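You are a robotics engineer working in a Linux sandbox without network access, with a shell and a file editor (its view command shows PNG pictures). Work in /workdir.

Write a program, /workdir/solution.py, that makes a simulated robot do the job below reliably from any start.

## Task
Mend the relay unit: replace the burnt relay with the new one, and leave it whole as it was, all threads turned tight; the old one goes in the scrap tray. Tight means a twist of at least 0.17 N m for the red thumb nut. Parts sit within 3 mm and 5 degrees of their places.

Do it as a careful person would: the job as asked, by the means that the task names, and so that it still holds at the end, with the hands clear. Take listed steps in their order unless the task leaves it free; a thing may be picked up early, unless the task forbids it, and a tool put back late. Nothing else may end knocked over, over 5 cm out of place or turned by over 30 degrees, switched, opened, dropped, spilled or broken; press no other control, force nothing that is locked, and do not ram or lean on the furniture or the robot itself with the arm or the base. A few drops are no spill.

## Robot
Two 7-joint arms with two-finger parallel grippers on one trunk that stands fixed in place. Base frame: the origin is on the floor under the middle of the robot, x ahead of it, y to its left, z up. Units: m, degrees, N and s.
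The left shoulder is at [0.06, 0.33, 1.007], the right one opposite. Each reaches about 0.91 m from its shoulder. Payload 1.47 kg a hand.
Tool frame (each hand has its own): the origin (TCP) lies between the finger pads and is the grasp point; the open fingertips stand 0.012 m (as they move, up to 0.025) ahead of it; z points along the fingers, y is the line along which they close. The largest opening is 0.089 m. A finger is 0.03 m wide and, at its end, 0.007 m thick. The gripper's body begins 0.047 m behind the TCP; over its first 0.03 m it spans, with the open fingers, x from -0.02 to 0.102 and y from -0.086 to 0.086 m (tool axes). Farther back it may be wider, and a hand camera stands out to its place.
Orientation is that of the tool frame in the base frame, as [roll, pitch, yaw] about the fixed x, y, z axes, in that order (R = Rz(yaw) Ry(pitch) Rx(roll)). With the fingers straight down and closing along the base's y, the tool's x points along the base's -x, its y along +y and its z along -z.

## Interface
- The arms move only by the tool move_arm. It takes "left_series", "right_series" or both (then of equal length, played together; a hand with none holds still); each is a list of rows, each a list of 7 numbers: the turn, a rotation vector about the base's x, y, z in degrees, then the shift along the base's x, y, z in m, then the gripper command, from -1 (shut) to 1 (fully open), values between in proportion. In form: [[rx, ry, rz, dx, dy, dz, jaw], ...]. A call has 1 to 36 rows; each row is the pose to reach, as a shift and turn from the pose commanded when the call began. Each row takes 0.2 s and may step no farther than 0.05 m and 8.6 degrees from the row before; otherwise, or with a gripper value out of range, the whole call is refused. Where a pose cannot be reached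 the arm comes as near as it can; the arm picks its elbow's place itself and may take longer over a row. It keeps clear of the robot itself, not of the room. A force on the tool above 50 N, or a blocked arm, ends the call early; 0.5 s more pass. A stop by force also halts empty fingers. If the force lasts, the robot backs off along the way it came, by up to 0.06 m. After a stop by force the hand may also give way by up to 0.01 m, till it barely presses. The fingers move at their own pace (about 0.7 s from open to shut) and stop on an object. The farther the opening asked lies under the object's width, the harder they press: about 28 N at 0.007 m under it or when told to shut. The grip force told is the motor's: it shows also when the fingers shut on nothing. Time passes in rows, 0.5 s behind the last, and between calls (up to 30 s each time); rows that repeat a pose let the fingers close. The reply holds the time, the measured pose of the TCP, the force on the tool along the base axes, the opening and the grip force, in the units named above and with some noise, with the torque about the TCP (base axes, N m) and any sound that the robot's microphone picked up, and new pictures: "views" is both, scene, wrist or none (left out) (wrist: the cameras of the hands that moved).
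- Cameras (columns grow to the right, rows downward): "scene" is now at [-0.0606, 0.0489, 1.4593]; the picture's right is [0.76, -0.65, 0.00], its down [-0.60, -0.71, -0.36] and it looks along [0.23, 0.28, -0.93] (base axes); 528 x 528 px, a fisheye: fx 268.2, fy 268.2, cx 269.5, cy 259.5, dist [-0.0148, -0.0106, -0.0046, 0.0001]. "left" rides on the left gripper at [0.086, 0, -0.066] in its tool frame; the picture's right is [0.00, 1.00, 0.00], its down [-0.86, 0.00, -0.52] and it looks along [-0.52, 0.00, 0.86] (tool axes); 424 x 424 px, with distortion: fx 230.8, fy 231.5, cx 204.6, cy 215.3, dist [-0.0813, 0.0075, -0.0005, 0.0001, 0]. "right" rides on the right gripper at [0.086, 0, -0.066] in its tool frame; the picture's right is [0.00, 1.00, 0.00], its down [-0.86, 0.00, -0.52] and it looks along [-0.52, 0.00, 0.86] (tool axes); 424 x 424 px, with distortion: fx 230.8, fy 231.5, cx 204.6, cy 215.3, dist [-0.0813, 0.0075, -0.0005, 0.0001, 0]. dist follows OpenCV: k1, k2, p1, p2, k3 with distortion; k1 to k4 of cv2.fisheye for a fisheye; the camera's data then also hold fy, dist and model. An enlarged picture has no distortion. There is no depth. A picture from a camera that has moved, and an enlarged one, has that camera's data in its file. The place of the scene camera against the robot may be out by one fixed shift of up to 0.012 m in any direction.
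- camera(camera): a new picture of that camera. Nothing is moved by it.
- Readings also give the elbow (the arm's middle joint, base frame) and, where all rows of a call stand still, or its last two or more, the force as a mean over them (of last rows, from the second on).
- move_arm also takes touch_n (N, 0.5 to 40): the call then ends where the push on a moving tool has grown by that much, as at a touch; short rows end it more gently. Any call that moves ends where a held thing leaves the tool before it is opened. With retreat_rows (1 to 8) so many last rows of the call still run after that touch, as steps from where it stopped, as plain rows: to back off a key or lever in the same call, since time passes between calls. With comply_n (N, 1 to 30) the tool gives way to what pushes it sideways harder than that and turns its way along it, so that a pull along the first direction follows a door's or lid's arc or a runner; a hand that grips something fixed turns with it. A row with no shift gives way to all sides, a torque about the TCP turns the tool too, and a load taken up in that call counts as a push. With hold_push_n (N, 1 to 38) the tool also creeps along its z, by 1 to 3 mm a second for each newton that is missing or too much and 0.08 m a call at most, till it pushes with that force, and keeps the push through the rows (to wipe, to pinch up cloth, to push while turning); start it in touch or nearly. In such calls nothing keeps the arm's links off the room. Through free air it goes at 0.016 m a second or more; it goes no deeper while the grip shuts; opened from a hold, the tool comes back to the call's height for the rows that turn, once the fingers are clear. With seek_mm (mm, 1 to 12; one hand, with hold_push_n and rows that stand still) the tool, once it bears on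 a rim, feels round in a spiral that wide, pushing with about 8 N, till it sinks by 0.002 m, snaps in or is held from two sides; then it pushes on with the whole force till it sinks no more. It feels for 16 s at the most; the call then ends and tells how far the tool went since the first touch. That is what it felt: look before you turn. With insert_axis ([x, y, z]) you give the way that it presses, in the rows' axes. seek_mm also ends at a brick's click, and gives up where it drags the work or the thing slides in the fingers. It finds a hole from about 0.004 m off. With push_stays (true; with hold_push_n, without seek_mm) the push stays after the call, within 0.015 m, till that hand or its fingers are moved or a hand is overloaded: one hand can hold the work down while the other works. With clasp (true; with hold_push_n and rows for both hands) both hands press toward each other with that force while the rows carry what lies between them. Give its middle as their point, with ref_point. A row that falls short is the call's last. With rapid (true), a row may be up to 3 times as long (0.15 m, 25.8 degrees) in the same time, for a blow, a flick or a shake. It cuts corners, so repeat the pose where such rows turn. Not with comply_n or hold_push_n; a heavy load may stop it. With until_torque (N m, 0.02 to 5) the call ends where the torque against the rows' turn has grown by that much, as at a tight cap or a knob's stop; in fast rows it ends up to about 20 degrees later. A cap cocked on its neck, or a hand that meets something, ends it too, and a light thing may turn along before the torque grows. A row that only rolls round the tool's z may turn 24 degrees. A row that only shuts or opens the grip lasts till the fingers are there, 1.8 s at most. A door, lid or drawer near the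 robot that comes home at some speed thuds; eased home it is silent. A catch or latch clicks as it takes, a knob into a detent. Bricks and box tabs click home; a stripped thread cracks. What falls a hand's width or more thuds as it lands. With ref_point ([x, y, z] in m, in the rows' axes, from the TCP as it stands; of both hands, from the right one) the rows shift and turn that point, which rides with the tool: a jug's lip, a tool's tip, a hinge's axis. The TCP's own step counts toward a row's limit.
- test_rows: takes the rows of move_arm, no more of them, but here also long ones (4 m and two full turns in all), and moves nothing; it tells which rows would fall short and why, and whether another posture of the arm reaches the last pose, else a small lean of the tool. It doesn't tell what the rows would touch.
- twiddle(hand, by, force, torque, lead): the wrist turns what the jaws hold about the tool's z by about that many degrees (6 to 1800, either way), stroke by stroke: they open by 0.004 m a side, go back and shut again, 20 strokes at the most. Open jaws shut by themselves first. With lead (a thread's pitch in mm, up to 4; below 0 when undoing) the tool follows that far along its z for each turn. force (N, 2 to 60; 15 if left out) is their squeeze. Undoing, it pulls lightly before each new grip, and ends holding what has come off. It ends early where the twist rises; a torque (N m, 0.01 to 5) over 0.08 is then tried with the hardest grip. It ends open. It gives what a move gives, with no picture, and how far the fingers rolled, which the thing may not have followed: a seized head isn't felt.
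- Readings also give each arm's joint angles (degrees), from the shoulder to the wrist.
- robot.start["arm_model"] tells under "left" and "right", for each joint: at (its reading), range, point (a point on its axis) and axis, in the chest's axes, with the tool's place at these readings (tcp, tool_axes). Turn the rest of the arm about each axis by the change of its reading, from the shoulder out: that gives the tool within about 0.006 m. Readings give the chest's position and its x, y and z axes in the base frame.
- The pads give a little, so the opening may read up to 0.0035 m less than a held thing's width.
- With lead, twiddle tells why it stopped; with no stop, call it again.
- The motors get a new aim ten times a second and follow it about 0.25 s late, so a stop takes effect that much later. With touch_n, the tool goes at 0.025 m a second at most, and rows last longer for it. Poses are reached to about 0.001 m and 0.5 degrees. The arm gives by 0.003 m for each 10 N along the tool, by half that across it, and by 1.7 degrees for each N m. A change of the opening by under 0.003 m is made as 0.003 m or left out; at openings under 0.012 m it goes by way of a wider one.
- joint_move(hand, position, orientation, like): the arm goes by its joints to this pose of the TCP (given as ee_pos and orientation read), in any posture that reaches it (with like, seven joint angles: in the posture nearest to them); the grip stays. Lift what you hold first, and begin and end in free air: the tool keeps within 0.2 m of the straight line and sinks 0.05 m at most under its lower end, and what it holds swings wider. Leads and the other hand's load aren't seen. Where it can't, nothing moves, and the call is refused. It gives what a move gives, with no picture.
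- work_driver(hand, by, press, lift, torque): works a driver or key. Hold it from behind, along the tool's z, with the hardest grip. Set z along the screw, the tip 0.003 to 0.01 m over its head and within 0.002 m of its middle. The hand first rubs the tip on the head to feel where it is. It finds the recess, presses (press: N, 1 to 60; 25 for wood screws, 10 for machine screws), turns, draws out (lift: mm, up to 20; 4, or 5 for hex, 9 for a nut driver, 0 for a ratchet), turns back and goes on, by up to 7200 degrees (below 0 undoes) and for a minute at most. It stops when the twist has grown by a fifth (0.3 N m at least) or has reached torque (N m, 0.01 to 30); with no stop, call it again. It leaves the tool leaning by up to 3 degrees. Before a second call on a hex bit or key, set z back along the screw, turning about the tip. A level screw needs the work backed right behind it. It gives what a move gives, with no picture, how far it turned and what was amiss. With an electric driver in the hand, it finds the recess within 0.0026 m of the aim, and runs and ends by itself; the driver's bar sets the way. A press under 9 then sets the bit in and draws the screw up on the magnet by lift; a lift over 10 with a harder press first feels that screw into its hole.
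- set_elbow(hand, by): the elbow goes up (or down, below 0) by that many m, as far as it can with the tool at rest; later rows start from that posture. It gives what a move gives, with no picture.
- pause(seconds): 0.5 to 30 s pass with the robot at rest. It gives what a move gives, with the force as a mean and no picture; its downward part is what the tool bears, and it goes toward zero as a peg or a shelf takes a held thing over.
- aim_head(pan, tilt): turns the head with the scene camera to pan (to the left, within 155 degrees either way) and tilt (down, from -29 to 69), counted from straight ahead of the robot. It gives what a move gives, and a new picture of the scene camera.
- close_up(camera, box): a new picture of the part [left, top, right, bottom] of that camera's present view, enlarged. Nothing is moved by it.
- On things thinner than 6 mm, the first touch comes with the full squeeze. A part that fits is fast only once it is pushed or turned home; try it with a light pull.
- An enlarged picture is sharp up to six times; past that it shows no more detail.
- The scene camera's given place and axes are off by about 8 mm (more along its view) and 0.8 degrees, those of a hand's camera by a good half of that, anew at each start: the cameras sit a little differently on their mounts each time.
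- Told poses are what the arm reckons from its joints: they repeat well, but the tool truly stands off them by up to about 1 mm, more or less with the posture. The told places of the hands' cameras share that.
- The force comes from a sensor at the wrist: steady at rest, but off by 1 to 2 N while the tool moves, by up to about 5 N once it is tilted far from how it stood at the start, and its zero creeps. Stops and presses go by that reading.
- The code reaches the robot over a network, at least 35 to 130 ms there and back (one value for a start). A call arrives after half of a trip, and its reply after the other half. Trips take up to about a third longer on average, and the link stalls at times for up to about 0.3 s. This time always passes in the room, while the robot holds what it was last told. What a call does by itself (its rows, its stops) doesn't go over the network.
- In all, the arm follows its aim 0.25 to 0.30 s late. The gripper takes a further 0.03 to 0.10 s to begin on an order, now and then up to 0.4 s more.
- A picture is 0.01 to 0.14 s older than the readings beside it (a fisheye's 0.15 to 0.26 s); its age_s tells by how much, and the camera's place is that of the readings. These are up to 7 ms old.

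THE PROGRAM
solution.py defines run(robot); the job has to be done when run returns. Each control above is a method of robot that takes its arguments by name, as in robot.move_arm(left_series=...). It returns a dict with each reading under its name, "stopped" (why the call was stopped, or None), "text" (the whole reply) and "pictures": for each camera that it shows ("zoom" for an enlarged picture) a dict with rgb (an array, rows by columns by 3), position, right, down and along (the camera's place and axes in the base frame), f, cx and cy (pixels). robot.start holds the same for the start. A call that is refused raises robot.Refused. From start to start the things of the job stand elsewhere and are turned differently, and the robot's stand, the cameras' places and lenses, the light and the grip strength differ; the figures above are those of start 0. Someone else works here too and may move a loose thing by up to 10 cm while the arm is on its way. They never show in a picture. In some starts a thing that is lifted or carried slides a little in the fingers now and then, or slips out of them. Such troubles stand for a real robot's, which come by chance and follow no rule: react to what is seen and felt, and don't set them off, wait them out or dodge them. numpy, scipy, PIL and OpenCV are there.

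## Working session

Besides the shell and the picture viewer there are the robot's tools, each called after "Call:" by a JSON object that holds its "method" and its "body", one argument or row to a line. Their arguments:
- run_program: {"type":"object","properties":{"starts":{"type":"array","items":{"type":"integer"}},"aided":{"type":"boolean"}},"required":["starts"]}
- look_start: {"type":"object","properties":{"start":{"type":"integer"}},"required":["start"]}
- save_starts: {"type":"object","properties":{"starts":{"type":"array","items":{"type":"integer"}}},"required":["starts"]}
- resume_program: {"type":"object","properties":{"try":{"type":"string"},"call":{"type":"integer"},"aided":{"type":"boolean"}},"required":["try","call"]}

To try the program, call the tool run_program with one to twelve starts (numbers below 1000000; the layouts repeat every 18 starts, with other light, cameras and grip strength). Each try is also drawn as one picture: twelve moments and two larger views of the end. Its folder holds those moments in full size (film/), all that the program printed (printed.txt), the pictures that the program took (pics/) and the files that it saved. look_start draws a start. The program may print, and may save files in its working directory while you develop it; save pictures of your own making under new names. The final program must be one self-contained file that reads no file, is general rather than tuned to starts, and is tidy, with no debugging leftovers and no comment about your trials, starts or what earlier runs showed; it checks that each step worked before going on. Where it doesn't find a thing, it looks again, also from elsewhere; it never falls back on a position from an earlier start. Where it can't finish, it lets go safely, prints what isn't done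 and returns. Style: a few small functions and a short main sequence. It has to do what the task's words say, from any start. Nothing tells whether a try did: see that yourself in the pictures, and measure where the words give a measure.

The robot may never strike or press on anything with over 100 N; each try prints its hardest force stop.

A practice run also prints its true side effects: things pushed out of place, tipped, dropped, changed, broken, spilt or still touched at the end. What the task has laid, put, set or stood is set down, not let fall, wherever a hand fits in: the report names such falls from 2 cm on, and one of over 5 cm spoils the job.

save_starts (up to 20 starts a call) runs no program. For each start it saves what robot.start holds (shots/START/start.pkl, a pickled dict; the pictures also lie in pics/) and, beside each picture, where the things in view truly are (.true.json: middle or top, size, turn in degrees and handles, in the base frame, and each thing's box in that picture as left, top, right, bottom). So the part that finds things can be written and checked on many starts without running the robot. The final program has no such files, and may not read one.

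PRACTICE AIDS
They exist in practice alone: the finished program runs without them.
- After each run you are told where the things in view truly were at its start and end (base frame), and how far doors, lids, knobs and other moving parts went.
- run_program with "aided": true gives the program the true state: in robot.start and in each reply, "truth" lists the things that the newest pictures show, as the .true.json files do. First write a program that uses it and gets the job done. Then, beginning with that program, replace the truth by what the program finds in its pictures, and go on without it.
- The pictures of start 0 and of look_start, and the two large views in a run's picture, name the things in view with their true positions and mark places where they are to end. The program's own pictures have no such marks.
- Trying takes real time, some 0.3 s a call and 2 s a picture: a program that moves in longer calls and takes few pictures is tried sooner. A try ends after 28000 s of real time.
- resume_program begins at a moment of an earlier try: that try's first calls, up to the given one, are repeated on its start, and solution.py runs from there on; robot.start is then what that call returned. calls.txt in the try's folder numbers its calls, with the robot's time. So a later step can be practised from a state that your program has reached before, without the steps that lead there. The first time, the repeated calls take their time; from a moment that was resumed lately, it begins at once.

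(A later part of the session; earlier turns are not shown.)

```bash
cd /workdir; wc -l dev/src/*.py; cat dev/src/a_see.py
```

```text
  300 dev/src/a_see.py
  139 dev/src/b_arm.py
  399 dev/src/c_site.py
  232 dev/src/d_job.py
 1070 total
"""Mend the relay unit: nuts off, cover off, swap the relay, cover on, nuts tight.

Places are in metres in the base frame, angles in degrees. A hand's attitude is (yaw, tilt, roll):
at (0, 0, 0) its fingers point down and close along y, and its camera is on the robot's side.
"""
import itertools
from collections import namedtuple

import cv2
import numpy as np
from scipy import ndimage, optimize
from scipy.spatial import ConvexHull
from scipy.spatial.transform import Rotation

X, Y, Z = np.eye(3)
BENCH = 0.74                # rough height of the bench; the true one is found by touch
STUD_SPACING = 0.134
SOCKET_SPACING = 0.042
NUT_LEVEL = 0.074           # heights over the bench on the whole unit: the parts' middles, and their tops
COVER_LEVEL, COVER_TOP = 0.0435, 0.067
RELAY_LEVEL, RELAY_TOP = 0.0475, 0.06
THREAD_LENGTH = 0.005
PITCH_MM = 0.8
TIGHT = 0.25                # N m
WIDEST = 0.0889
FINGERTIP = 0.0245          # ahead of the TCP when shut
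WORK_YAW = 90               # the fingers close across the unit
NUT_YAW = 75
TIP_YAW, TIP_TILT = 255, 65     # the attitude in which the hand leaves a thing that it has stood up
NEAREST_HIGH = 0.48         # a high left hand nearer than this brings the elbow back toward the wall
LOOKOUTS = [(-0.12, 0.05, 0.35, 0), (0, -0.08, 0.28, 60), (0.02, 0.15, 0.28, 110)]      # from the unit, and yaw

Pose = namedtuple('Pose', 'pos rot')
Grasp = namedtuple('Grasp', 'arm offset attitude opening')


class Trouble(Exception):
    """A step went wrong; another try may put it right."""


# ---------------------------------------------------------------- shapes

def turn(yaw, tilt=0, roll=0):
    return Rotation.from_euler('ZYX', [yaw, tilt, roll], degrees=True)


def heading(vector):
    return np.degrees(np.arctan2(vector[1], vector[0]))


def wrapped(angle):
    return (angle + 180) % 360 - 180


def tipped(pose):
    """The angle between a thing's top and straight up."""
    return np.degrees(np.arccos(np.clip(pose.rot.apply(Z)[2], -1, 1)))


def yaw_of(pose):
    """The heading of a thing's x axis; if it lies tipped, that of its top."""
    return heading(pose.rot.apply(Z if 20 < tipped(pose) < 160 else X))


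def apart(a, b):
    return np.linalg.norm((a - b)[:2])


def at_height(point, z):
    return np.array([point[0], point[1], z])


def placed(points, pose):
    return pose.rot.apply(points) + pose.pos


def local(points, pose):
    return pose.rot.inv().apply(points - pose.pos)


def box(length, width, low, high):
    return np.array(list(itertools.product((-length / 2, length / 2), (-width / 2, width / 2), (low, high))))


def cylinder(radius, low, high):
    return np.array([[radius * np.cos(a), radius * np.sin(a), z]
                     for a in np.linspace(0, 2 * np.pi, 20, endpoint=False) for z in (low, high)])


def grown(corners, margin):
    return (corners[:, None] + cylinder(margin, 0, 0)[::4]).reshape(-1, 3)


def filled(corners, spacing=0.006):
    """A grid of points that fills the box round the corners."""
    axes = [np.linspace(a, b, int(np.ceil((b - a) / spacing)) + 1) for a, b in zip(corners.min(0), corners.max(0))]
    return np.array(list(itertools.product(*axes)))


class Kind:
    """A kind of thing, in its own frame: z is up when it is fitted, and the fingers close along y.

    corners: its convex coloured part; foot: the colour and points of what stands out under that;
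    body: the corners of all of it; rests: the ways it can lie, as (tilt, roll, height of its middle);
    grip: how far over its middle the TCP holds it; lines: the directions along which it is well held.
    """

    def __init__(self, name, colour, corners, rests, grip=0, lines=(Y,), body=None, foot=None):
        self.name, self.colour, self.corners, self.rests, self.grip = name, colour, corners, rests, grip
        self.lines, self.foot = np.array(lines), foot
        self.body = corners if body is None else body
        self.width, self.radius = np.ptp(self.body[:, 1]), np.linalg.norm(self.body, axis=1).max()
        self.hull = ConvexHull(corners)
        self.coloured = (self.hull.equations[:, 2] > -0.9) | (foot is None or foot[0] == colour)

    def outline(self, view, pose):
        """The edges round the coloured faces in view: pixels of start, end and the inner side, and their weights.

        A face that is seen nearly edge on counts only in part.
        """
        eye = local(view.eye, pose)
        shown = np.clip(self.hull.equations @ np.append(eye, 1) / (0.1 * np.linalg.norm(eye)), 0, 1) * self.coloured
        steps = shown[:, None] - shown[self.hull.neighbors]
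        face, corner = np.nonzero(steps > 1e-6)
        pixels = view.project(placed(self.corners, pose))
        start, end, inner = (pixels[self.hull.simplices[face, (corner + k) % 3]] for k in (1, 2, 0))
        return start, end, inner, steps[face, corner] * np.linalg.norm(end - start, axis=1)

    def askew(self, direction):
        """How badly it is held along a direction, in degrees; by its two ends counts as 20."""
        along_lines, along_z = np.degrees(np.arccos(np.clip([np.abs(self.lines @ direction).max(), abs(direction[2])], 0, 1)))
        return min(along_lines, along_z + 20)


def relay(name, colour):
    return Kind(name, colour, box(0.0274, 0.0274, -0.0112, 0.0124), [(0, 0, 0.0245), (90, 0, 0.014), (180, 0, 0.0125)],
                0.0175, (X, Y), box(0.028, 0.028, -0.0245, 0.0125),
                ('yellow', filled(box(0.014, 0.014, -0.023, -0.015), 0.003)))


NEW, BURNT = relay('new relay', 'orange'), relay('burnt relay', 'sooty')
KEY_BAR = filled(box(0.01, 0.002, 0.0125, 0.0125), 0.001) - 0.0087 * Y
NUT_HEAD = cylinder(0.0121, -0.002, 0.007)
NUT = Kind('nut', 'red', NUT_HEAD, [(0, 0, 0.007), (35, 0, 0.009), (90, 0, 0.012), (180, 0, 0.007)], 0.0215,
           [turn(yaw).apply(X) for yaw in range(0, 180, 5)], np.vstack([NUT_HEAD, cylinder(0.006, -0.007, -0.007)]),
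           ('red', cylinder(0.0045, -0.006, -0.004)))
COVER = Kind('cover', 'clear', box(0.156, 0.052, -0.0235, 0.0235), [(0, 0, 0.0235)], 0.0245)
TRAY = Kind('tray', 'yellow', box(0.107, 0.087, -0.011, 0.011), [(0, 0, 0.011)])


# ---------------------------------------------------------------- seeing

def tint_of(rgb):
    return 2 * (rgb[..., 0] + 1.0) / (rgb[..., 1] + 2.0 + rgb[..., 2])


def colour_masks(rgb, bench_tint):
    """Images from 0 to 1. The clear cover shows only by making the teal bench less teal."""
    rgb = cv2.GaussianBlur(rgb.astype(np.float32), (0, 0), 0.9)
    hue, saturation, value = np.moveaxis(cv2.cvtColor(rgb, cv2.COLOR_RGB2HSV), 2, 0)
    hue = (hue + 90) % 360 - 90
    tint, warmth = tint_of(rgb) - bench_tint, rgb[..., 0] - rgb[..., 2]
    masks = {'red': (hue > -25) & (hue < 13) & (saturation > 0.35) & (warmth > 15),
             'orange': (hue > 14) & (hue < 40) & (saturation > 0.3),
             'vivid': (hue > 14) & (hue < 40) & (saturation > 0.45) & (warmth > 48),
             'yellow': (hue > 40) & (hue < 80) & (saturation > 0.35),
             'sooty': (hue > -30) & (hue < 42) & (saturation > 0.1) & (warmth > 6) & (warmth < 45) & (value < 110),
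             'teal': (hue > 140) & (hue < 215) & (tint < 0.06),
             'pale': (tint > 0.2) & (saturation < 0.3) & (value > 75),
             'film': (tint > 0.06) & (tint < 0.24) & (value > 50),
             'clear': np.clip((tint + 0.02) / 0.17, 0, 1),
             'bright': value / 255}
    return {name: mask.astype(np.float32) for name, mask in masks.items()}


def sample(image, pixels, outside='nearest'):
    return ndimage.map_coordinates(image, [pixels[..., 1], pixels[..., 0]], order=1, mode=outside)


def opened(mask, span):
    return cv2.morphologyEx(np.uint8(mask > 0.5), cv2.MORPH_OPEN, np.ones((span, span))) > 0


def paint(image, pixels, value):
    return cv2.fillConvexPoly(image, cv2.convexHull(np.int32(np.round(pixels))), float(value))


class View:
    """A picture's camera, corrected by the measured error of its mount, and the picture's colour masks."""

    def __init__(self, picture, mount, masks=None):
        self.picture, self.masks = picture, masks
        told = np.array([picture['right'], picture['down'], picture['along']])
        self.axes = Rotation.from_rotvec(mount[:3]).as_matrix() @ told
        self.eye = picture['position'] + mount[3:] @ told
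        self.focal = picture['f']
        self.centre = np.array([picture['cx'], picture['cy']])

    def project(self, points):
        seen = (points - self.eye) @ self.axes.T
        return self.centre + self.focal * seen[..., :2] / np.maximum(seen[..., 2:], 0.01)

    def onto(self, pixels, z):
        rays = (pixels - self.centre) / self.focal @ self.axes[:2] + self.axes[2]
        return self.eye + rays * (z - self.eye[2]) / np.minimum(rays[..., 2:], -0.01)

    def behind(self, points, z):
        """The places at a height that lie in line with the points."""
        return self.onto(self.project(points), z)

    def scale(self, point):
        """Pixels per metre at a point."""
        return self.focal / max((point - self.eye) @ self.axes[2], 0.01)

    def read(self, colour, points):
        return sample(self.masks[colour], self.project(points), 'constant')


def outline_match(image, outline, reach):
    """How much more the image holds just inside an outline than just outside it, from -1 to 1."""
    start, end, inner, weights = outline
    normals = (end - start)[:, ::-1] * [1, -1] / (np.linalg.norm(end - start, axis=1)[:, None] + 1e-9)
    inward = reach * normals * np.sign(np.sum(normals * (inner - start), axis=1))[:, None]
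    points = start + (end - start) * np.linspace(0.04, 0.96, 12)[:, None, None]
    inside, outside = sample(image, np.array([points + inward, points - inward]))
    return (inside - outside).mean(axis=0) @ weights / (weights.sum() + 1e-9)


def matcher(kind, views, point, reach):
    """A function that rates a pose near the point by its outline in the views, blurred by reach."""
    pixels = [max(reach * view.scale(point), 1.5) for view in views]
    images = [cv2.GaussianBlur(view.masks[kind.colour], (0, 0), 0.6 * size) for view, size in zip(views, pixels)]
    return lambda pose: np.mean([outline_match(image, kind.outline(view, pose), size)
                                 for view, image, size in zip(views, images, pixels)])


def fit(kind, views, pose, shifts, turns=(), reaches=(0.004, 0.002, 0.001)):
    """Shift and turn a pose along the given axes till the thing's outline lies on the pictures'."""
    shifts, turns = np.reshape(shifts, (-1, 3)), np.reshape(turns, (-1, 3))

    def moved(step):
        return Pose(pose.pos + step[:len(shifts)] @ shifts,
                    Rotation.from_rotvec(step[len(shifts):] @ turns / kind.radius) * pose.rot)

    for reach in reaches:
        match = matcher(kind, views, pose.pos, reach)
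        simplex = reach * np.eye(len(shifts) + len(turns) + 1)[:, 1:]
        best = optimize.minimize(lambda step: -match(moved(step)), simplex[0], method='Nelder-Mead',
                                 options={'initial_simplex': simplex, 'xatol': reach / 30, 'fatol': 1, 'maxfev': 200})
        pose = moved(best.x)
    return pose, -best.fun


def blobs(kind, view, level, allowed=1):
    """Places at that height where the picture has a patch of the kind's colour and about its size."""
    size = np.sort(np.ptp(kind.body, axis=0))
    span = int(np.clip(0.25 * size[0] * view.scale(view.onto(view.centre, level)), 2, 15))
    mask = opened(view.masks[{COVER: 'film', NEW: 'vivid'}.get(kind, kind.colour)] * allowed, span)
    _, _, stats, middles = cv2.connectedComponentsWithStats(np.uint8(mask))
    points = view.onto(middles[1:], level)
    shares = [area / (size[1] * size[2] * view.scale(p) ** 2) for area, p in zip(stats[1:, cv2.CC_STAT_AREA], points)]
    return [point for point, share in zip(points, shares) if 0.15 < share < 4]


def centred(kind, view, point, pose):
    """The pose, shifted at its height so that its outline lies round the point in the picture."""
    start, end, _, weights = kind.outline(view, pose)
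    if weights.sum() == 0:
        return pose
    middle = np.average((start + end) / 2, axis=0, weights=weights)
    return Pose(view.onto(view.project(pose.pos) + view.project(point) - middle, pose.pos[2]), pose.rot)


def foot_bonus(kind, views, pose):
    """A part's body looks alike from several sides; its blades or its collar tell how it lies."""
    if kind.foot is None:
        return 0
    colour, points = kind.foot[0], placed(kind.foot[1], pose)
    return np.mean([0.4 * view.read(colour, points) - 0.2 * view.read('teal', points) for view in views])


def best_pose(kind, views, point, floor=None):
    """The pose of a thing seen at the point, and how well it fits: resting on a floor, or else in any way."""
    reach = np.clip(kind.radius / 8, 0.004, 0.008)
    match, results = matcher(kind, views, point, reach), []
    for tilt, roll, height in kind.rests:
        pos = point if floor is None else views[0].behind(point, floor + height)
        for side in (0, 90, 180, 270) if tilt % 180 else (0, 90):
            guesses = [centred(kind, views[0], point, Pose(pos, turn(side + yaw, tilt, roll))) for yaw in range(0, 90, 10)]
            freedom = ([X, Y, Z], [X, Y, Z]) if floor is None else ([X, Y], [Z])
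            pose, score = fit(kind, views, max(guesses, key=match), *freedom, (reach, 0.002, 0.001))
            results.append((score + foot_bonus(kind, views, pose), score, pose))
    _, score, pose = max(results, key=lambda result: result[0])
    return (keyed(views[0], pose) if kind is NEW and tipped(pose) < 20 else pose), score


def keyed(view, pose):
    """An upright relay's pose, turned by the dark bar on its top that shows which way it plugs in."""
    poses = [Pose(pose.pos, pose.rot * turn(yaw)) for yaw in (0, 90, 180, 270)]
    return min(poses, key=lambda turned: view.read('bright', placed(KEY_BAR, turned)).mean())
```

```bash
cd /workdir; cat dev/src/b_arm.py
```

```text
# ---------------------------------------------------------------- moving

class Arm:
    """One arm with its hand and camera.

    pose: as measured; pos and attitude: as commanded; load: the kind it holds; held: its pose in the hand.
    """

    DOWN = Rotation.from_euler('y', 180, degrees=True)

    def __init__(self, robot, side):
        self.robot, self.side = robot, side
        self.sign = 1 if side == 'left' else -1
        self.shoulder = np.array([0.06, 0.33 * self.sign, 1.007])
        self.opening, self.load, self.held = WIDEST, None, None
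        self.mount, self.bench_tint = np.zeros(6), 0.68
        self.note(robot.start)
        self.first_pose, self.first_view = self.pose, View(robot.start['pictures'][side], self.mount)

    def note(self, reply, aim=None):
        """Take in the readings after a call that was to end at the aim; returns why it stopped, or ''."""
        rot = Rotation.from_euler('xyz', reply[self.side + '_orientation'], degrees=True) * self.DOWN
        self.pose, self.gap = Pose(np.array(reply[self.side + '_ee_pos']), rot), reply[self.side + '_finger_gap']
        stopped = reply['stopped'] or ''
        off = 0 if stopped or aim is None else np.linalg.norm(aim.pos - self.pose.pos)
        self.pos, rot = aim if 0 < off < 0.004 else self.pose
        self.attitude = rot.as_euler('ZYX', degrees=True)
        wound = heading(self.pos - self.shoulder) + self.sign * (reply[self.side + '_joint angles'][6] + 180)
        self.attitude[0] = wound + wrapped(self.attitude[0] - wound)
        if self.load and (self.gap < 0.004 or 'left the tool' in stopped):
            name, self.load = self.load.name, None
            raise Trouble(f'the {name} slipped out of the fingers')
        if off > 0.015:
            raise Trouble(f'the {self.side} arm fell short')
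        return stopped

    def play(self, rows, **options):
        """One call through rows of (x, y, z, yaw, tilt, roll)."""
        jaw, back = 2 * min(self.opening / WIDEST, 1) - 1, turn(*self.attitude).inv()
        series = [[*(turn(*row[3:]) * back).as_rotvec(degrees=True), *(row[:3] - self.pos), jaw] for row in rows]
        reply = self.robot.move_arm(**{self.side + '_series': np.array(series).tolist()}, **options)
        return self.note(reply, None if 'hold_push_n' in options else Pose(rows[-1][:3], turn(*rows[-1][3:])))

    def stay(self, rows=1, **options):
        return self.play([np.append(self.pos, self.attitude)] * rows, **options)

    def follow(self, route, step=0.03, **options):
        """Go through waypoints (x, y, z, yaw, tilt, roll) in rows no longer than step; a repeated one is a short halt."""
        route = np.vstack([np.append(self.pos, self.attitude), route])
        legs = np.diff(route, axis=0)
        costs = np.maximum(np.linalg.norm(legs[:, :3], axis=1) / step, np.abs(legs[:, 3:]).sum(axis=1) / 7.5)
        marks = np.append(0, np.cumsum(np.where(costs > 0, costs, 1)))
        stops = np.linspace(0, marks[-1], int(np.ceil(marks[-1])) + 1)[1:]
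        rows = np.transpose([np.interp(stops, marks, column) for column in route.T])
        most = 22 if np.ptp(route[:, 3]) > 160 else 36
        for part in np.array_split(rows, -(-len(rows) // most)):
            stopped = self.play(part, **options)
            if stopped and not options:
                raise Trouble(f'the {self.side} arm was stopped: {stopped}')
            if stopped:
                return stopped
        return ''

    def go(self, pos, attitude=None, **options):
        return self.follow([np.append(pos, self.attitude if attitude is None else attitude)], **options)

    def swing(self, pos, yaw):
        """Go by the joints to a posture with the elbow straight over the arm, away from the walls."""
        if abs(self.gap - self.opening) > 0.003:
            self.stay()
        bearing = self.sign * heading(pos - self.shoulder)
        like = [-bearing, 10, 0, 110, 0, 60, self.sign * yaw - bearing - 180]
        reply = self.robot.joint_move(hand=self.side, position=pos.tolist(), orientation=[180, 0, yaw - 180],
                                      like=np.array(like).tolist())
        if self.note(reply, Pose(pos, turn(yaw))):
            raise Trouble(f'the {self.side} arm was stopped')

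    def feel(self, z, force=2.5, step=0.001):
        """Go straight up or down to that height; true if something stopped the hand before."""
        return bool(self.go(at_height(self.pos, z), step=step, touch_n=force))

    def jaws(self, opening):
        self.opening, self.load = opening, None
        self.stay()

    def grip(self, kind, pose):
        self.jaws(0)
        if self.gap < 0.004:
            raise Trouble(f'the fingers missed the {kind.name}')
        self.load, self.held = kind, Pose(local(pose.pos, self.pose) * [1, 0, 1], self.pose.rot.inv() * pose.rot)

    def release(self):
        self.jaws(self.opening or self.gap + 0.012)
        self.go(self.pos + 0.035 * Z)
        if self.attitude[1] > 25:
            self.go(self.pos + 0.03 * Z, (self.attitude[0], 0, 0))

    def look(self, point=None, size=0.04):
        """An undistorted picture: the whole view, or the part within size of a point."""
        first = self.first_view
        frame = np.array(first.picture['rgb'].shape[1::-1])
        middle, half = frame / 2, frame.min() / 2
        if point is not None:
            point = placed(local(point, self.pose), self.first_pose)
            off = first.project(point) - first.centre
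            off *= 1 + first.picture['dist'][0] * min(off @ off / first.focal ** 2, 2)
            half = np.clip(size * first.scale(point), 36, half)
            middle = np.clip(first.centre + off, half, frame - half)
        corners = np.append(middle - half, middle + half).astype(int).tolist()
        picture = self.robot.close_up(camera=self.side, box=corners)['pictures']['zoom']
        return View(picture, self.mount, colour_masks(picture['rgb'], self.bench_tint))

    def overreach(self, pos, attitude):
        """By how much a pose lies beyond the arm's easy reach."""
        wrist = pos + 0.247 * turn(*attitude).apply(Z) - self.shoulder
        return np.hypot(np.hypot(*wrist[:2]) - 0.076, wrist[2]) - 0.635

    def within_reach(self, pos, attitude=(0, 0, 0)):
        inward = (self.shoulder - pos) * [1, 1, 0]
        while self.overreach(pos, attitude) > -0.01:
            pos = pos + 0.01 * inward
        return pos

    def wound(self, pos, yaw):
        """The nearest yaw that the wrist can take at that place, within its one turn."""
        stop = heading(pos - self.shoulder)
        return stop + self.sign * np.clip(self.sign * (yaw - stop) % 360, 14, 346)

    def shape(self, opening):
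        """Points on the underside of the hand, the wrist and the load, from the TCP."""
        slabs = [box(0.032, opening + 0.016, -0.0255, -0.0255), box(0.032, opening + 0.03, -0.008, -0.008),
                 box(0.034, opening + 0.08, 0.02, 0.02), box(0.122, 0.04, 0.047, 0.047) - 0.041 * X,
                 box(0.07, 0.1, 0.07, 0.07), box(0.11, 0.11, 0.11, 0.11) + 0.01 * X, box(0.1, 0.1, 0.2, 0.2)]
        points = [filled(slab) for slab in slabs]
        if self.load:
            points.append(placed(filled(self.load.body, 0.01), self.held))
        return np.vstack(points)
```

```bash
cd /workdir; cat dev/src/c_site.py
```

```text
class Site:
    """Both arms, the unit and the parts in it, and maps of the bench round it as it was last seen."""

    CELL = 0.0025
    CARD_SLOPE = 2.6

    def __init__(self, robot):
        self.left, self.right = Arm(robot, 'left'), Arm(robot, 'right')
        self.level, self.socket, self.nut_on = BENCH, None, [True, True]
        self.gripped, self.failed_grasps, self.troubles = set(), [], 0

    def measure(self, studs):
        """Set the unit's pose from the middles of its two tight nuts, the left one first."""
        self.studs = studs
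        self.unit = Pose(np.mean(studs, axis=0) - NUT_LEVEL * Z, turn(heading(studs[0] - studs[1]) - 90))
        self.level, self.across = self.unit.pos[2], (yaw_of(self.unit) + WORK_YAW, 0, 0)
        self.relays = [Pose(self.at(0, k * SOCKET_SPACING, RELAY_LEVEL), self.unit.rot) for k in (-1, 0, 1)]
        self.cover = self.cover_seat = Pose(self.at(0, 0, COVER_LEVEL), turn(*self.across))

    def at(self, x, y, z=0):
        return placed([x, y, z], self.unit)

    def cells(self, points):
        return (points - self.corner)[..., 1::-1] / self.CELL

    def unit_boxes(self):
        """The unit without its cover: feet, base, sockets, relays and the two posts."""
        posts = [box(0.024, 0.024, 0, 0.081) + side * STUD_SPACING / 2 * Y for side in (1, -1)]
        boxes = [box(0.024, 0.205, 0, 0.006), box(0.058, 0.17, 0, 0.022), box(0.036, 0.126, 0, 0.035),
                 box(0.028, 0.112, 0, RELAY_TOP)]
        return [placed(corners, self.unit) for corners in boxes + posts]

    def remap(self, view):
        """Map the bench, the loose things, the leaning card and the wall from a high view."""
        self.view, self.corner = view, self.unit.pos - [0.35, 0.45, 0]
        grid = self.corner + self.CELL * np.moveaxis(np.indices((260, 380, 1)), 0, -1)[:, :, 0]
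        teal, tray = view.read('teal', grid) > 0.5, view.read('yellow', grid) > 0.5
        patches, _ = ndimage.label(opened(teal, 10))
        wide = np.argwhere(patches == np.bincount(patches.ravel())[1:].argmax() + 1)
        self.bench = paint(np.zeros(teal.shape), wide[:, ::-1], 1)
        kinds = [teal, view.read('red', grid) > 0.3, ndimage.binary_erosion(tray, iterations=5), tray]
        self.loose = np.select(kinds, [0, 0.015, 0.004, 0.023], 0.045)
        self.forget(np.vstack(self.unit_boxes() + [placed(COVER.body, self.cover_seat)]))
        patches, _ = ndimage.label(opened((view.read('pale', grid) > 0.5) * self.loose * self.bench > 0, 3))
        large = np.bincount(patches.ravel())[patches] * self.CELL ** 2 > 0.003
        card = np.argwhere((patches > 0) & large & np.isin(patches, patches[grid[..., 0] > self.unit.pos[0] + 0.18]))
        card = paint(0 * self.bench, card[:, ::-1], 1) if len(card) else 0 * self.bench
        self.tall = self.CARD_SLOPE * self.CELL * np.cumsum(np.maximum.accumulate(card), axis=0).clip(0, 42)
        self.bench[self.tall > 0.02] = 0
        self.tall[:, wide[:, 1].max():] = 1
        self.wall = grid[0, wide[:, 1].max(), 1]

    def forget(self, corners):
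        """Take a thing off the map of loose things, and with it any slivers."""
        paint(self.loose, self.cells(self.view.behind(grown(corners, 0.011), self.level)), 0)
        self.loose = ndimage.grey_opening(self.loose, 3)

    def searchable(self, view, kind):
        """The pixels of a picture that look at the bench, less the fitted parts that look like that kind."""
        pixels = np.moveaxis(np.indices(view.masks['teal'].shape)[::-1], 0, -1)
        mask = sample(self.bench, self.cells(view.onto(pixels, self.level)), 'constant')
        nuts = [stud + cylinder(0.014, -0.004, 0.012) for stud in itertools.compress(self.studs, self.nut_on)]
        fitted = {NUT: nuts, COVER: self.unit_boxes()}
        for corners in fitted.get(kind, [placed(1.1 * NEW.body, pose) for pose in self.relays]):
            paint(mask, view.project(corners), 0)
        return mask

    def heights(self, margin):
        """How high things stand, and within the margin round them."""
        heights = np.maximum(self.loose, self.tall)
        for corners in self.unit_boxes() + ([placed(COVER.body, self.cover)] if self.cover else []):
            heights = np.maximum(heights, paint(0 * heights, self.cells(corners), corners[:, 2].max() - self.level))
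        return self.level + ndimage.grey_dilation(heights, 2 * round(margin / self.CELL) + 1)

    def lowest(self, heights, shape, pos, attitude):
        """The lowest height of the TCP over this place at which the shape clears everything."""
        points = turn(*attitude).apply(shape)
        return np.max(sample(heights, self.cells(points + pos)) - points[:, 2])

    def hub(self, arm):
        """A place in free air where the arm changes between high poses and the work."""
        return arm.within_reach(self.at(-0.05, -0.1 * (arm is self.right), 0.16)), WORK_YAW * arm.sign

    def travel(self, arm, pos, attitude, margin=0.01):
        """Go to a pose, or as low over it as is clear. A load is kept low; an empty hand goes high."""
        if arm.pos[2] > self.level + 0.25 and not arm.load:
            arm.swing(*self.hub(arm))
        start, end = np.append(arm.pos, arm.attitude), np.append(pos, attitude)
        route = np.linspace(start, end, 2 + int(max(apart(start, end) / 0.008, np.abs(end - start)[3:].max() / 5)))
        heights, shape = self.heights(margin), arm.shape(max(arm.gap, arm.opening))
        cautious = np.maximum(heights, self.level + (0.014 if arm.load or len(route) == 2 else 0.085))
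        need = [self.lowest(cautious, shape, way[:3], way[3:]) + margin for way in route]
        need = np.maximum(ndimage.maximum_filter1d(need, 3), pos[2] if arm.load else route[:, 2])
        route[:, 2] = np.minimum(np.maximum.accumulate(need), np.maximum.accumulate(need[::-1])[::-1])
        if route[:, 2].max() > self.level + 0.33:
            raise Trouble('the way is blocked')
        end[2] = route[-1, 2] if arm.load else max(pos[2], self.lowest(heights, shape, pos, attitude) + margin)
        arm.follow([route[0], *route, route[-1], end], step=0.016 if arm.load else 0.035)

    def rise(self, arm, pos, yaw):
        """Take an empty hand to a high pose."""
        if arm.pos[2] < self.level + 0.25:
            hub, hub_yaw = self.hub(arm)
            self.travel(arm, hub, (hub_yaw, 0, 0))
        arm.swing(pos, yaw)

    def rest(self, arm):
        place = (0.42, -0.27) if arm is self.right else (0.54, self.unit.pos[1] + 0.16)
        self.rise(arm, at_height(place, BENCH + 0.35), 20 * arm.sign)

    def free_spot(self, arm, wish, attitude, radius, length=0):
        """The clear place nearest to the wish where the arm can leave a thing, long along its hand's x."""
        heights, shape = self.heights(0.005), arm.shape(0.05)
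        room = self.CELL * ndimage.distance_transform_edt((heights < self.level + 0.002) * self.bench)
        along = turn(attitude[0]).apply(np.outer([-0.5, -0.25, 0, 0.25, 0.5], length * X))
        spots = filled(box(0.3, 0.6, 0, 0), 0.01) + self.at(-0.1, 0, 0.035)
        spots = spots[sample(room, self.cells(spots[:, None] + along)).min(axis=1) > radius]
        for spot in sorted(spots, key=lambda spot: apart(spot, self.at(*wish))):
            if (self.lowest(heights, shape, spot, attitude) < spot[2]
                    and self.left.overreach(spot, (0, 0, 0)) < -0.02 and arm.overreach(spot, attitude) < 0):
                return spot
        raise Trouble('there is no free place on the bench')


# ---------------------------------------------------------------- finding

def find_nuts(site):
    """The two nuts on the unit, the left one first; those printed on the card have no bench round them."""
    arm = site.left
    arm.opening = 0
    for x, y in ((0.49, 0.15), (0.55, 0.05), (0.53, 0.25)):
        site.rise(arm, np.array([x, y, BENCH + 0.35]), 0)
        view = arm.look()
        arm.bench_tint = np.median(tint_of(view.picture['rgb'])[view.masks['teal'] > 0])
        view.masks, ring = colour_masks(view.picture['rgb'], arm.bench_tint), cylinder(0.03, 0, 0)
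        reds = [p for p in blobs(NUT, view, BENCH + NUT_LEVEL) if view.read('teal', p + ring).mean() > 0.15]
        for pair in itertools.combinations(reds, 2):
            if abs(apart(*pair) - STUD_SPACING) < 0.012 and view.read('pale', np.mean(pair, axis=0) + ring).mean() < 0.5:
                return sorted(pair, key=lambda p: -p[1]), view
    raise Trouble('the unit is not to be seen')


def sight_nut(arm, stud):
    view = arm.look(stud, 0.03)
    found = [p for p in blobs(NUT, view, stud[2]) if apart(p, stud) < 0.025]
    if not found:
        raise Trouble('a nut on the unit is not to be seen')
    return view.picture, fit(NUT, [view], Pose(found[0], turn(0)), [X, Y, (found[0] - view.eye) / 0.1])[0].pos


def solve_mount(sightings, studs):
    """The camera's mounting error and the nuts' places that agree with all sightings (picture, place, stud)."""
    def errors(guess):
        nuts = np.column_stack([guess[6:].reshape(2, 2), [studs[0][2]] * 2])
        result = [*guess[:3] / 0.007, *guess[3:6] / 0.005, (apart(*nuts) - STUD_SPACING) / 0.0005]
        for picture, place, index in sightings:
            told, true = View(picture, np.zeros(6)), View(picture, guess[:6])
            result += [*(true.project(nuts[index]) - told.project(place)) / told.focal / 0.0015,
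                       np.log(true.scale(nuts[index]) / told.scale(place)) / (0.08 * np.linalg.norm(place - told.eye))]
        return result

    best = optimize.least_squares(errors, np.r_[np.zeros(6), studs[0][:2], studs[1][:2]], x_scale=0.01, loss='soft_l1').x
    return best[:6], [np.append(place, studs[0][2]) for place in best[6:].reshape(2, 2)]


def feel_top(site):
    """Touch the unit with shut fingers, over the socket once that is known; how high over the bench that was."""
    arm, zero = site.left, site.level + FINGERTIP
    arm.opening = 0
    site.travel(arm, at_height((site.socket or site.unit).pos, zero + 0.11), site.across)
    arm.feel(zero + COVER_TOP + 0.016, step=0.003) or arm.feel(zero + RELAY_TOP - 0.008, 2)
    top = arm.pos[2] - zero
    arm.go(arm.pos + 0.02 * Z)
    return top


def survey(site, lookout=LOOKOUTS[0]):
    """A view of the bench from above; from the first lookout it is also mapped anew."""
    arm = site.left
    arm.opening = 0
    site.rise(arm, arm.within_reach(np.maximum(site.at(*lookout[:3]), [NEAREST_HIGH, 0, 0])), lookout[3])
    view = arm.look()
    if lookout is LOOKOUTS[0]:
        site.remap(view)
    return view


def inspect(site, kind, point):
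    """The pose of a thing near the point, from two close views, or None if it isn't there."""
    arm, views, seen = site.left, [], []
    arm.opening = 0.07
    for back in (0, 0.07):
        y = min(point[1] + 0.065 - kind.radius, site.wall - 0.11) - back
        site.travel(arm, arm.within_reach(np.array([point[0], y, site.level + 0.145])), (WORK_YAW, 0, 0))
        view = arm.look(point, 0.045 + kind.radius)
        near = [p for p in blobs(kind, view, point[2], site.searchable(view, kind)) if apart(p, point) < 0.05]
        if near:
            views, seen = views + [view], seen + [min(near, key=lambda p: apart(p, point))]
    if not views:
        return None
    in_tray = kind is not TRAY and views[0].read('yellow', seen[0] + cylinder(0.028, 0, 0)).mean() > 0.5
    pose, score = best_pose(kind, views, seen[0], site.level + 0.004 * in_tray)
    if score < 0.6 and kind.foot and len(views) == 2:
        height = min(site.level + np.arange(0.005, 0.11, 0.002),
                     key=lambda z: apart(views[0].behind(seen[0], z), views[1].behind(seen[1], z)))
        free_pose, free_score = best_pose(kind, views, views[0].behind(seen[0], height))
        if free_score > score + 0.12:
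            pose, score = free_pose, free_score
    if score < (0.42 if kind.foot else 0.3):
        return None
    if kind is not TRAY:
        site.forget(placed(kind.body, pose))
    if kind is COVER:
        site.cover = pose
    return pose


def find(site, kind, near=None):
    """The pose of a loose thing of that kind, or None."""
    for lookout in LOOKOUTS:
        view = survey(site, lookout)
        points = blobs(kind, view, site.level + np.ptp(kind.body[:, 2]) / 2, site.searchable(view, kind))
        for point in sorted(points, key=lambda p: apart(p, site.unit.pos if near is None else near))[:3]:
            pose = inspect(site, kind, point)
            if pose:
                return pose
    return None


# ---------------------------------------------------------------- picking and placing

def plan_grasp(site, kind, pose, arms, yaws, tilt=0, shifts=(0,), leans=((0, 0),), most=0.002, wish=WORK_YAW):
    """The best of these ways to take a thing, or None if the hand would have to stay more than most too high.

    leans: by how much the fingers point away from the shoulder, and toward the wall.
    """
    corners, heights, plans = placed(kind.body, pose), site.heights(0), []
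    under = paint(np.zeros(heights.shape), site.cells(grown(corners, 0.004)), 1) > 0
    heights[under] = np.minimum(heights[under], corners[:, 2].min())
    for arm, yaw, lean in itertools.product(arms, yaws, leans):
        yaw = arm.wound(pose.pos, yaw)
        lean = turn(-yaw).apply(lean[0] * turn(heading(pose.pos - arm.shoulder)).apply(X) + lean[1] * Y)
        attitude = (yaw, tilt - lean[0], lean[1])
        hand = turn(*attitude)
        askew = kind.askew(pose.rot.inv().apply(hand.apply(Y)))
        failures = sum(apart(pos, pose.pos) < 0.015 and abs(line @ hand.apply(Y)) > 0.92 for pos, line in site.failed_grasps)
        if askew > 50 or arm.overreach(pose.pos + 0.04 * Z, attitude) > 0:
            continue
        for spare in (0.018, 0.008):
            opening = np.ptp(corners @ hand.apply(Y)) + spare
            shape = arm.shape(opening)
            for shift in shifts if opening < WIDEST else ():
                offset = hand.apply([shift, 0, kind.grip])
                rise = max(0, site.lowest(heights, shape, pose.pos + offset, attitude) + 0.001 - pose.pos[2] - offset[2])
                cost = (rise / 0.002 + askew / 8 + np.linalg.norm(lean) / 4 + abs(shift) / 0.004 + (spare < 0.01)
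                        + (arm is site.right) + 3 * failures + abs(wrapped(arm.sign * yaw - wish)) / 200)
                if rise < most:
                    plans.append((cost, Grasp(arm, offset + min(rise, 0.2 * kind.width) * Z, attitude, opening)))
    return min(plans, key=lambda plan: plan[0], default=(0, None))[1]


def take(site, kind, pose, grasp, lift=0.008):
    """Lower the open fingers round a thing, grip it and draw it straight up."""
    arm, goal = grasp.arm, pose.pos + grasp.offset
    arm.opening = grasp.opening
    site.travel(arm, goal + 0.025 * Z, grasp.attitude)
    site.failed_grasps.append((pose.pos, turn(*grasp.attitude).apply(Y)))
    if arm.feel(goal[2], 4, 0.004) and arm.pos[2] > goal[2] + 0.2 * kind.width:
        raise Trouble(f'the fingers met something over the {kind.name}')
    arm.grip(kind, pose)
    site.gripped.add(kind)
    if arm.feel(arm.pos[2] + lift, 30 if kind in (NEW, BURNT) else 8, 0.004):
        arm.feel(goal[2], 10)
        arm.release()
        raise Trouble(f'the {kind.name} is stuck')
    site.failed_grasps.pop()
    if kind is COVER:
        site.cover = None


def pick(site, kind, pose, grasp):
    """Come over a loose thing, see that it's still there, and take it."""
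    arm = grasp.arm
    arm.opening = grasp.opening
    site.travel(arm, pose.pos + grasp.offset + 0.055 * Z, grasp.attitude)
    seen, score = fit(kind, [arm.look(pose.pos, 0.02 + kind.radius)], pose, [X, Y], (), (0.006, 0.003, 0.001))
    if score < 0.15 or apart(seen.pos, pose.pos) > 0.012:
        raise Trouble(f'the {kind.name} is no longer where it was')
    take(site, kind, seen if arm is site.left and score > 0.5 else pose, grasp)


def put(site, arm, place, attitude, check=None):
    """Carry the load over a place, lower it till it bears, and let go."""
    kind, hand = arm.load, turn(*attitude)
    bottom = hand.apply(placed(kind.body, arm.held))[:, 2].min()
    goal = at_height(place - hand.apply(arm.held.pos), site.level - bottom)
    site.travel(arm, goal, attitude)
    if check is not None and arm.look(place, 0.08).read('teal', check).mean() > 0.1:
        raise Trouble(f'the place for the {kind.name} has been moved')
    arm.feel(goal[2] + 0.009, 4, 0.004) or arm.feel(goal[2] - 0.015)
    if kind is COVER:
        site.cover = Pose(placed(arm.held.pos, arm.pose), arm.pose.rot * arm.held.rot)
    arm.release()


def any_grasp(site, kind, pose, arms):
    """A grasp for a thing that may lie in any way and in a tight place."""
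    yaws = yaw_of(pose) + np.arange(0, 360, 15)
    leans = [(0, 0), (10, 0), (20, 0), (0, 15), (0, 30)]
    grasp = plan_grasp(site, kind, pose, arms, yaws, 0, (0, -0.005, 0.005, -0.009, 0.009), leans, most=0.1)
    if grasp is None:
        raise Trouble(f'the {kind.name} is out of reach')
    return grasp


def tipping_spot(site, arm, kind):
    """Where the hand has room to tip a thing, or to turn the cover."""
    if kind is COVER:
        return site.free_spot(arm, (-0.1, 0), site.across, 0.04, 0.12)
    return site.free_spot(arm, (-0.16, -0.05), (TIP_YAW, TIP_TILT, 0), 0.05)


def move_aside(site, kind, pose):
    """Take a thing from wherever it lies to the open bench, and turn it there the way the next grasp needs."""
    grasp = any_grasp(site, kind, pose, [site.left, site.right])
    arm, spot = grasp.arm, tipping_spot(site, site.left, kind)
    yaw = grasp.attitude[0] - yaw_of(pose) + (TIP_YAW + 180 if tipped(pose) > 20 else WORK_YAW)
    if arm is site.right:
        site.rest(site.left)
    pick(site, kind, pose, grasp)
    put(site, arm, spot, (arm.wound(spot, yaw), *grasp.attitude[1:]))
    if arm is site.right:
        site.rest(arm)


def tip_up(site, kind, pose):
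    """Tip a lying thing toward upright by up to a quarter turn; false if it doesn't lie ready for that."""
    spot = tipping_spot(site, site.left, kind)
    if kind is COVER or tipped(pose) < 20 or apart(pose.pos, spot) > 0.08:
        return False
    turns = [180] if tipped(pose) < 160 else range(0, 360, 10 if kind is NUT else 90)
    yaws = [yaw_of(pose) + angle for angle in turns if abs(wrapped(yaw_of(pose) + angle - TIP_YAW)) < 46]
    tilt, shift = (-10, -0.007) if kind is NUT else (-25, 0)
    grasp = plan_grasp(site, kind, pose, [site.left], yaws, tilt, [shift], most=0.006, wish=TIP_YAW)
    if grasp:
        pick(site, kind, pose, grasp)
        put(site, site.left, spot, (TIP_YAW, min(tilt + tipped(pose), TIP_TILT), 0))
    return bool(grasp)


def make_ready(site, kind, near=None, wish=WORK_YAW):
    """Bring a loose thing upright to where the left hand can take it squarely; returns its pose and that grasp.

    wish: the hand's best yaw, counted from the thing's.
    """
    for _ in range(8):
        pose = find(site, kind, near)
        if pose is None:
            raise Trouble(f'the {kind.name} is not to be seen')
        if tipped(pose) < 5 and pose.pos[2] < site.level + 0.035:
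            yaws = yaw_of(pose) + np.arange(0, 360, 20 if kind is NUT else 180)
            grasp = plan_grasp(site, kind, pose, [site.left], yaws, wish=yaw_of(pose) + wish if kind is NEW else WORK_YAW)
            if grasp:
                return pose, grasp
        if not tip_up(site, kind, pose):
            move_aside(site, kind, pose)
    raise Trouble(f'the {kind.name} will not stand up')


def bring(site, kind, seat):
    """Fetch a loose thing and hold it over its seat; returns the TCP's height when it's seated."""
    arm = site.left
    pose, grasp = make_ready(site, kind, seat.pos, WORK_YAW - yaw_of(seat))
    half_turns = round((grasp.attitude[0] - yaw_of(pose)) / 180) if kind is NEW else 0
    attitude = (arm.wound(seat.pos, yaw_of(seat) + 180 * half_turns), 0, 0)
    pick(site, kind, pose, grasp)
    if abs(arm.gap - kind.width) > 0.003:
        raise Trouble(f'the {kind.name} is held askew')
    site.travel(arm, seat.pos - turn(*attitude).apply(arm.held.pos), attitude)
    if kind is NUT:
        held = Pose(placed(arm.held.pos, arm.pose), arm.pose.rot)
        held, score = fit(kind, [arm.look(held.pos, 0.032)], held, arm.pose.rot.apply([X, Y]))
        if score > 0.5:
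            arm.held = Pose(local(held.pos, arm.pose) * [1, 0, 1], arm.held.rot)
    goal = seat.pos - turn(*attitude).apply(arm.held.pos)
    arm.go(at_height(goal, arm.pos[2]))
    return goal[2]


def seat(arm, height, slack=0.002):
    """Lower the load till it bears, and feel round for the way down; true if it got within slack of its seat."""
    arm.feel(height + 0.016, 3, 0.004) or arm.feel(height - 0.008)
    aim, before = arm.pos, np.inf
    while height + slack < arm.pos[2] < before - 0.002:
        before = arm.pos[2]
        arm.stay(5, hold_push_n=8, seek_mm=4)
    return arm.pos[2] < height + slack and apart(arm.pos, aim) < 0.009
```

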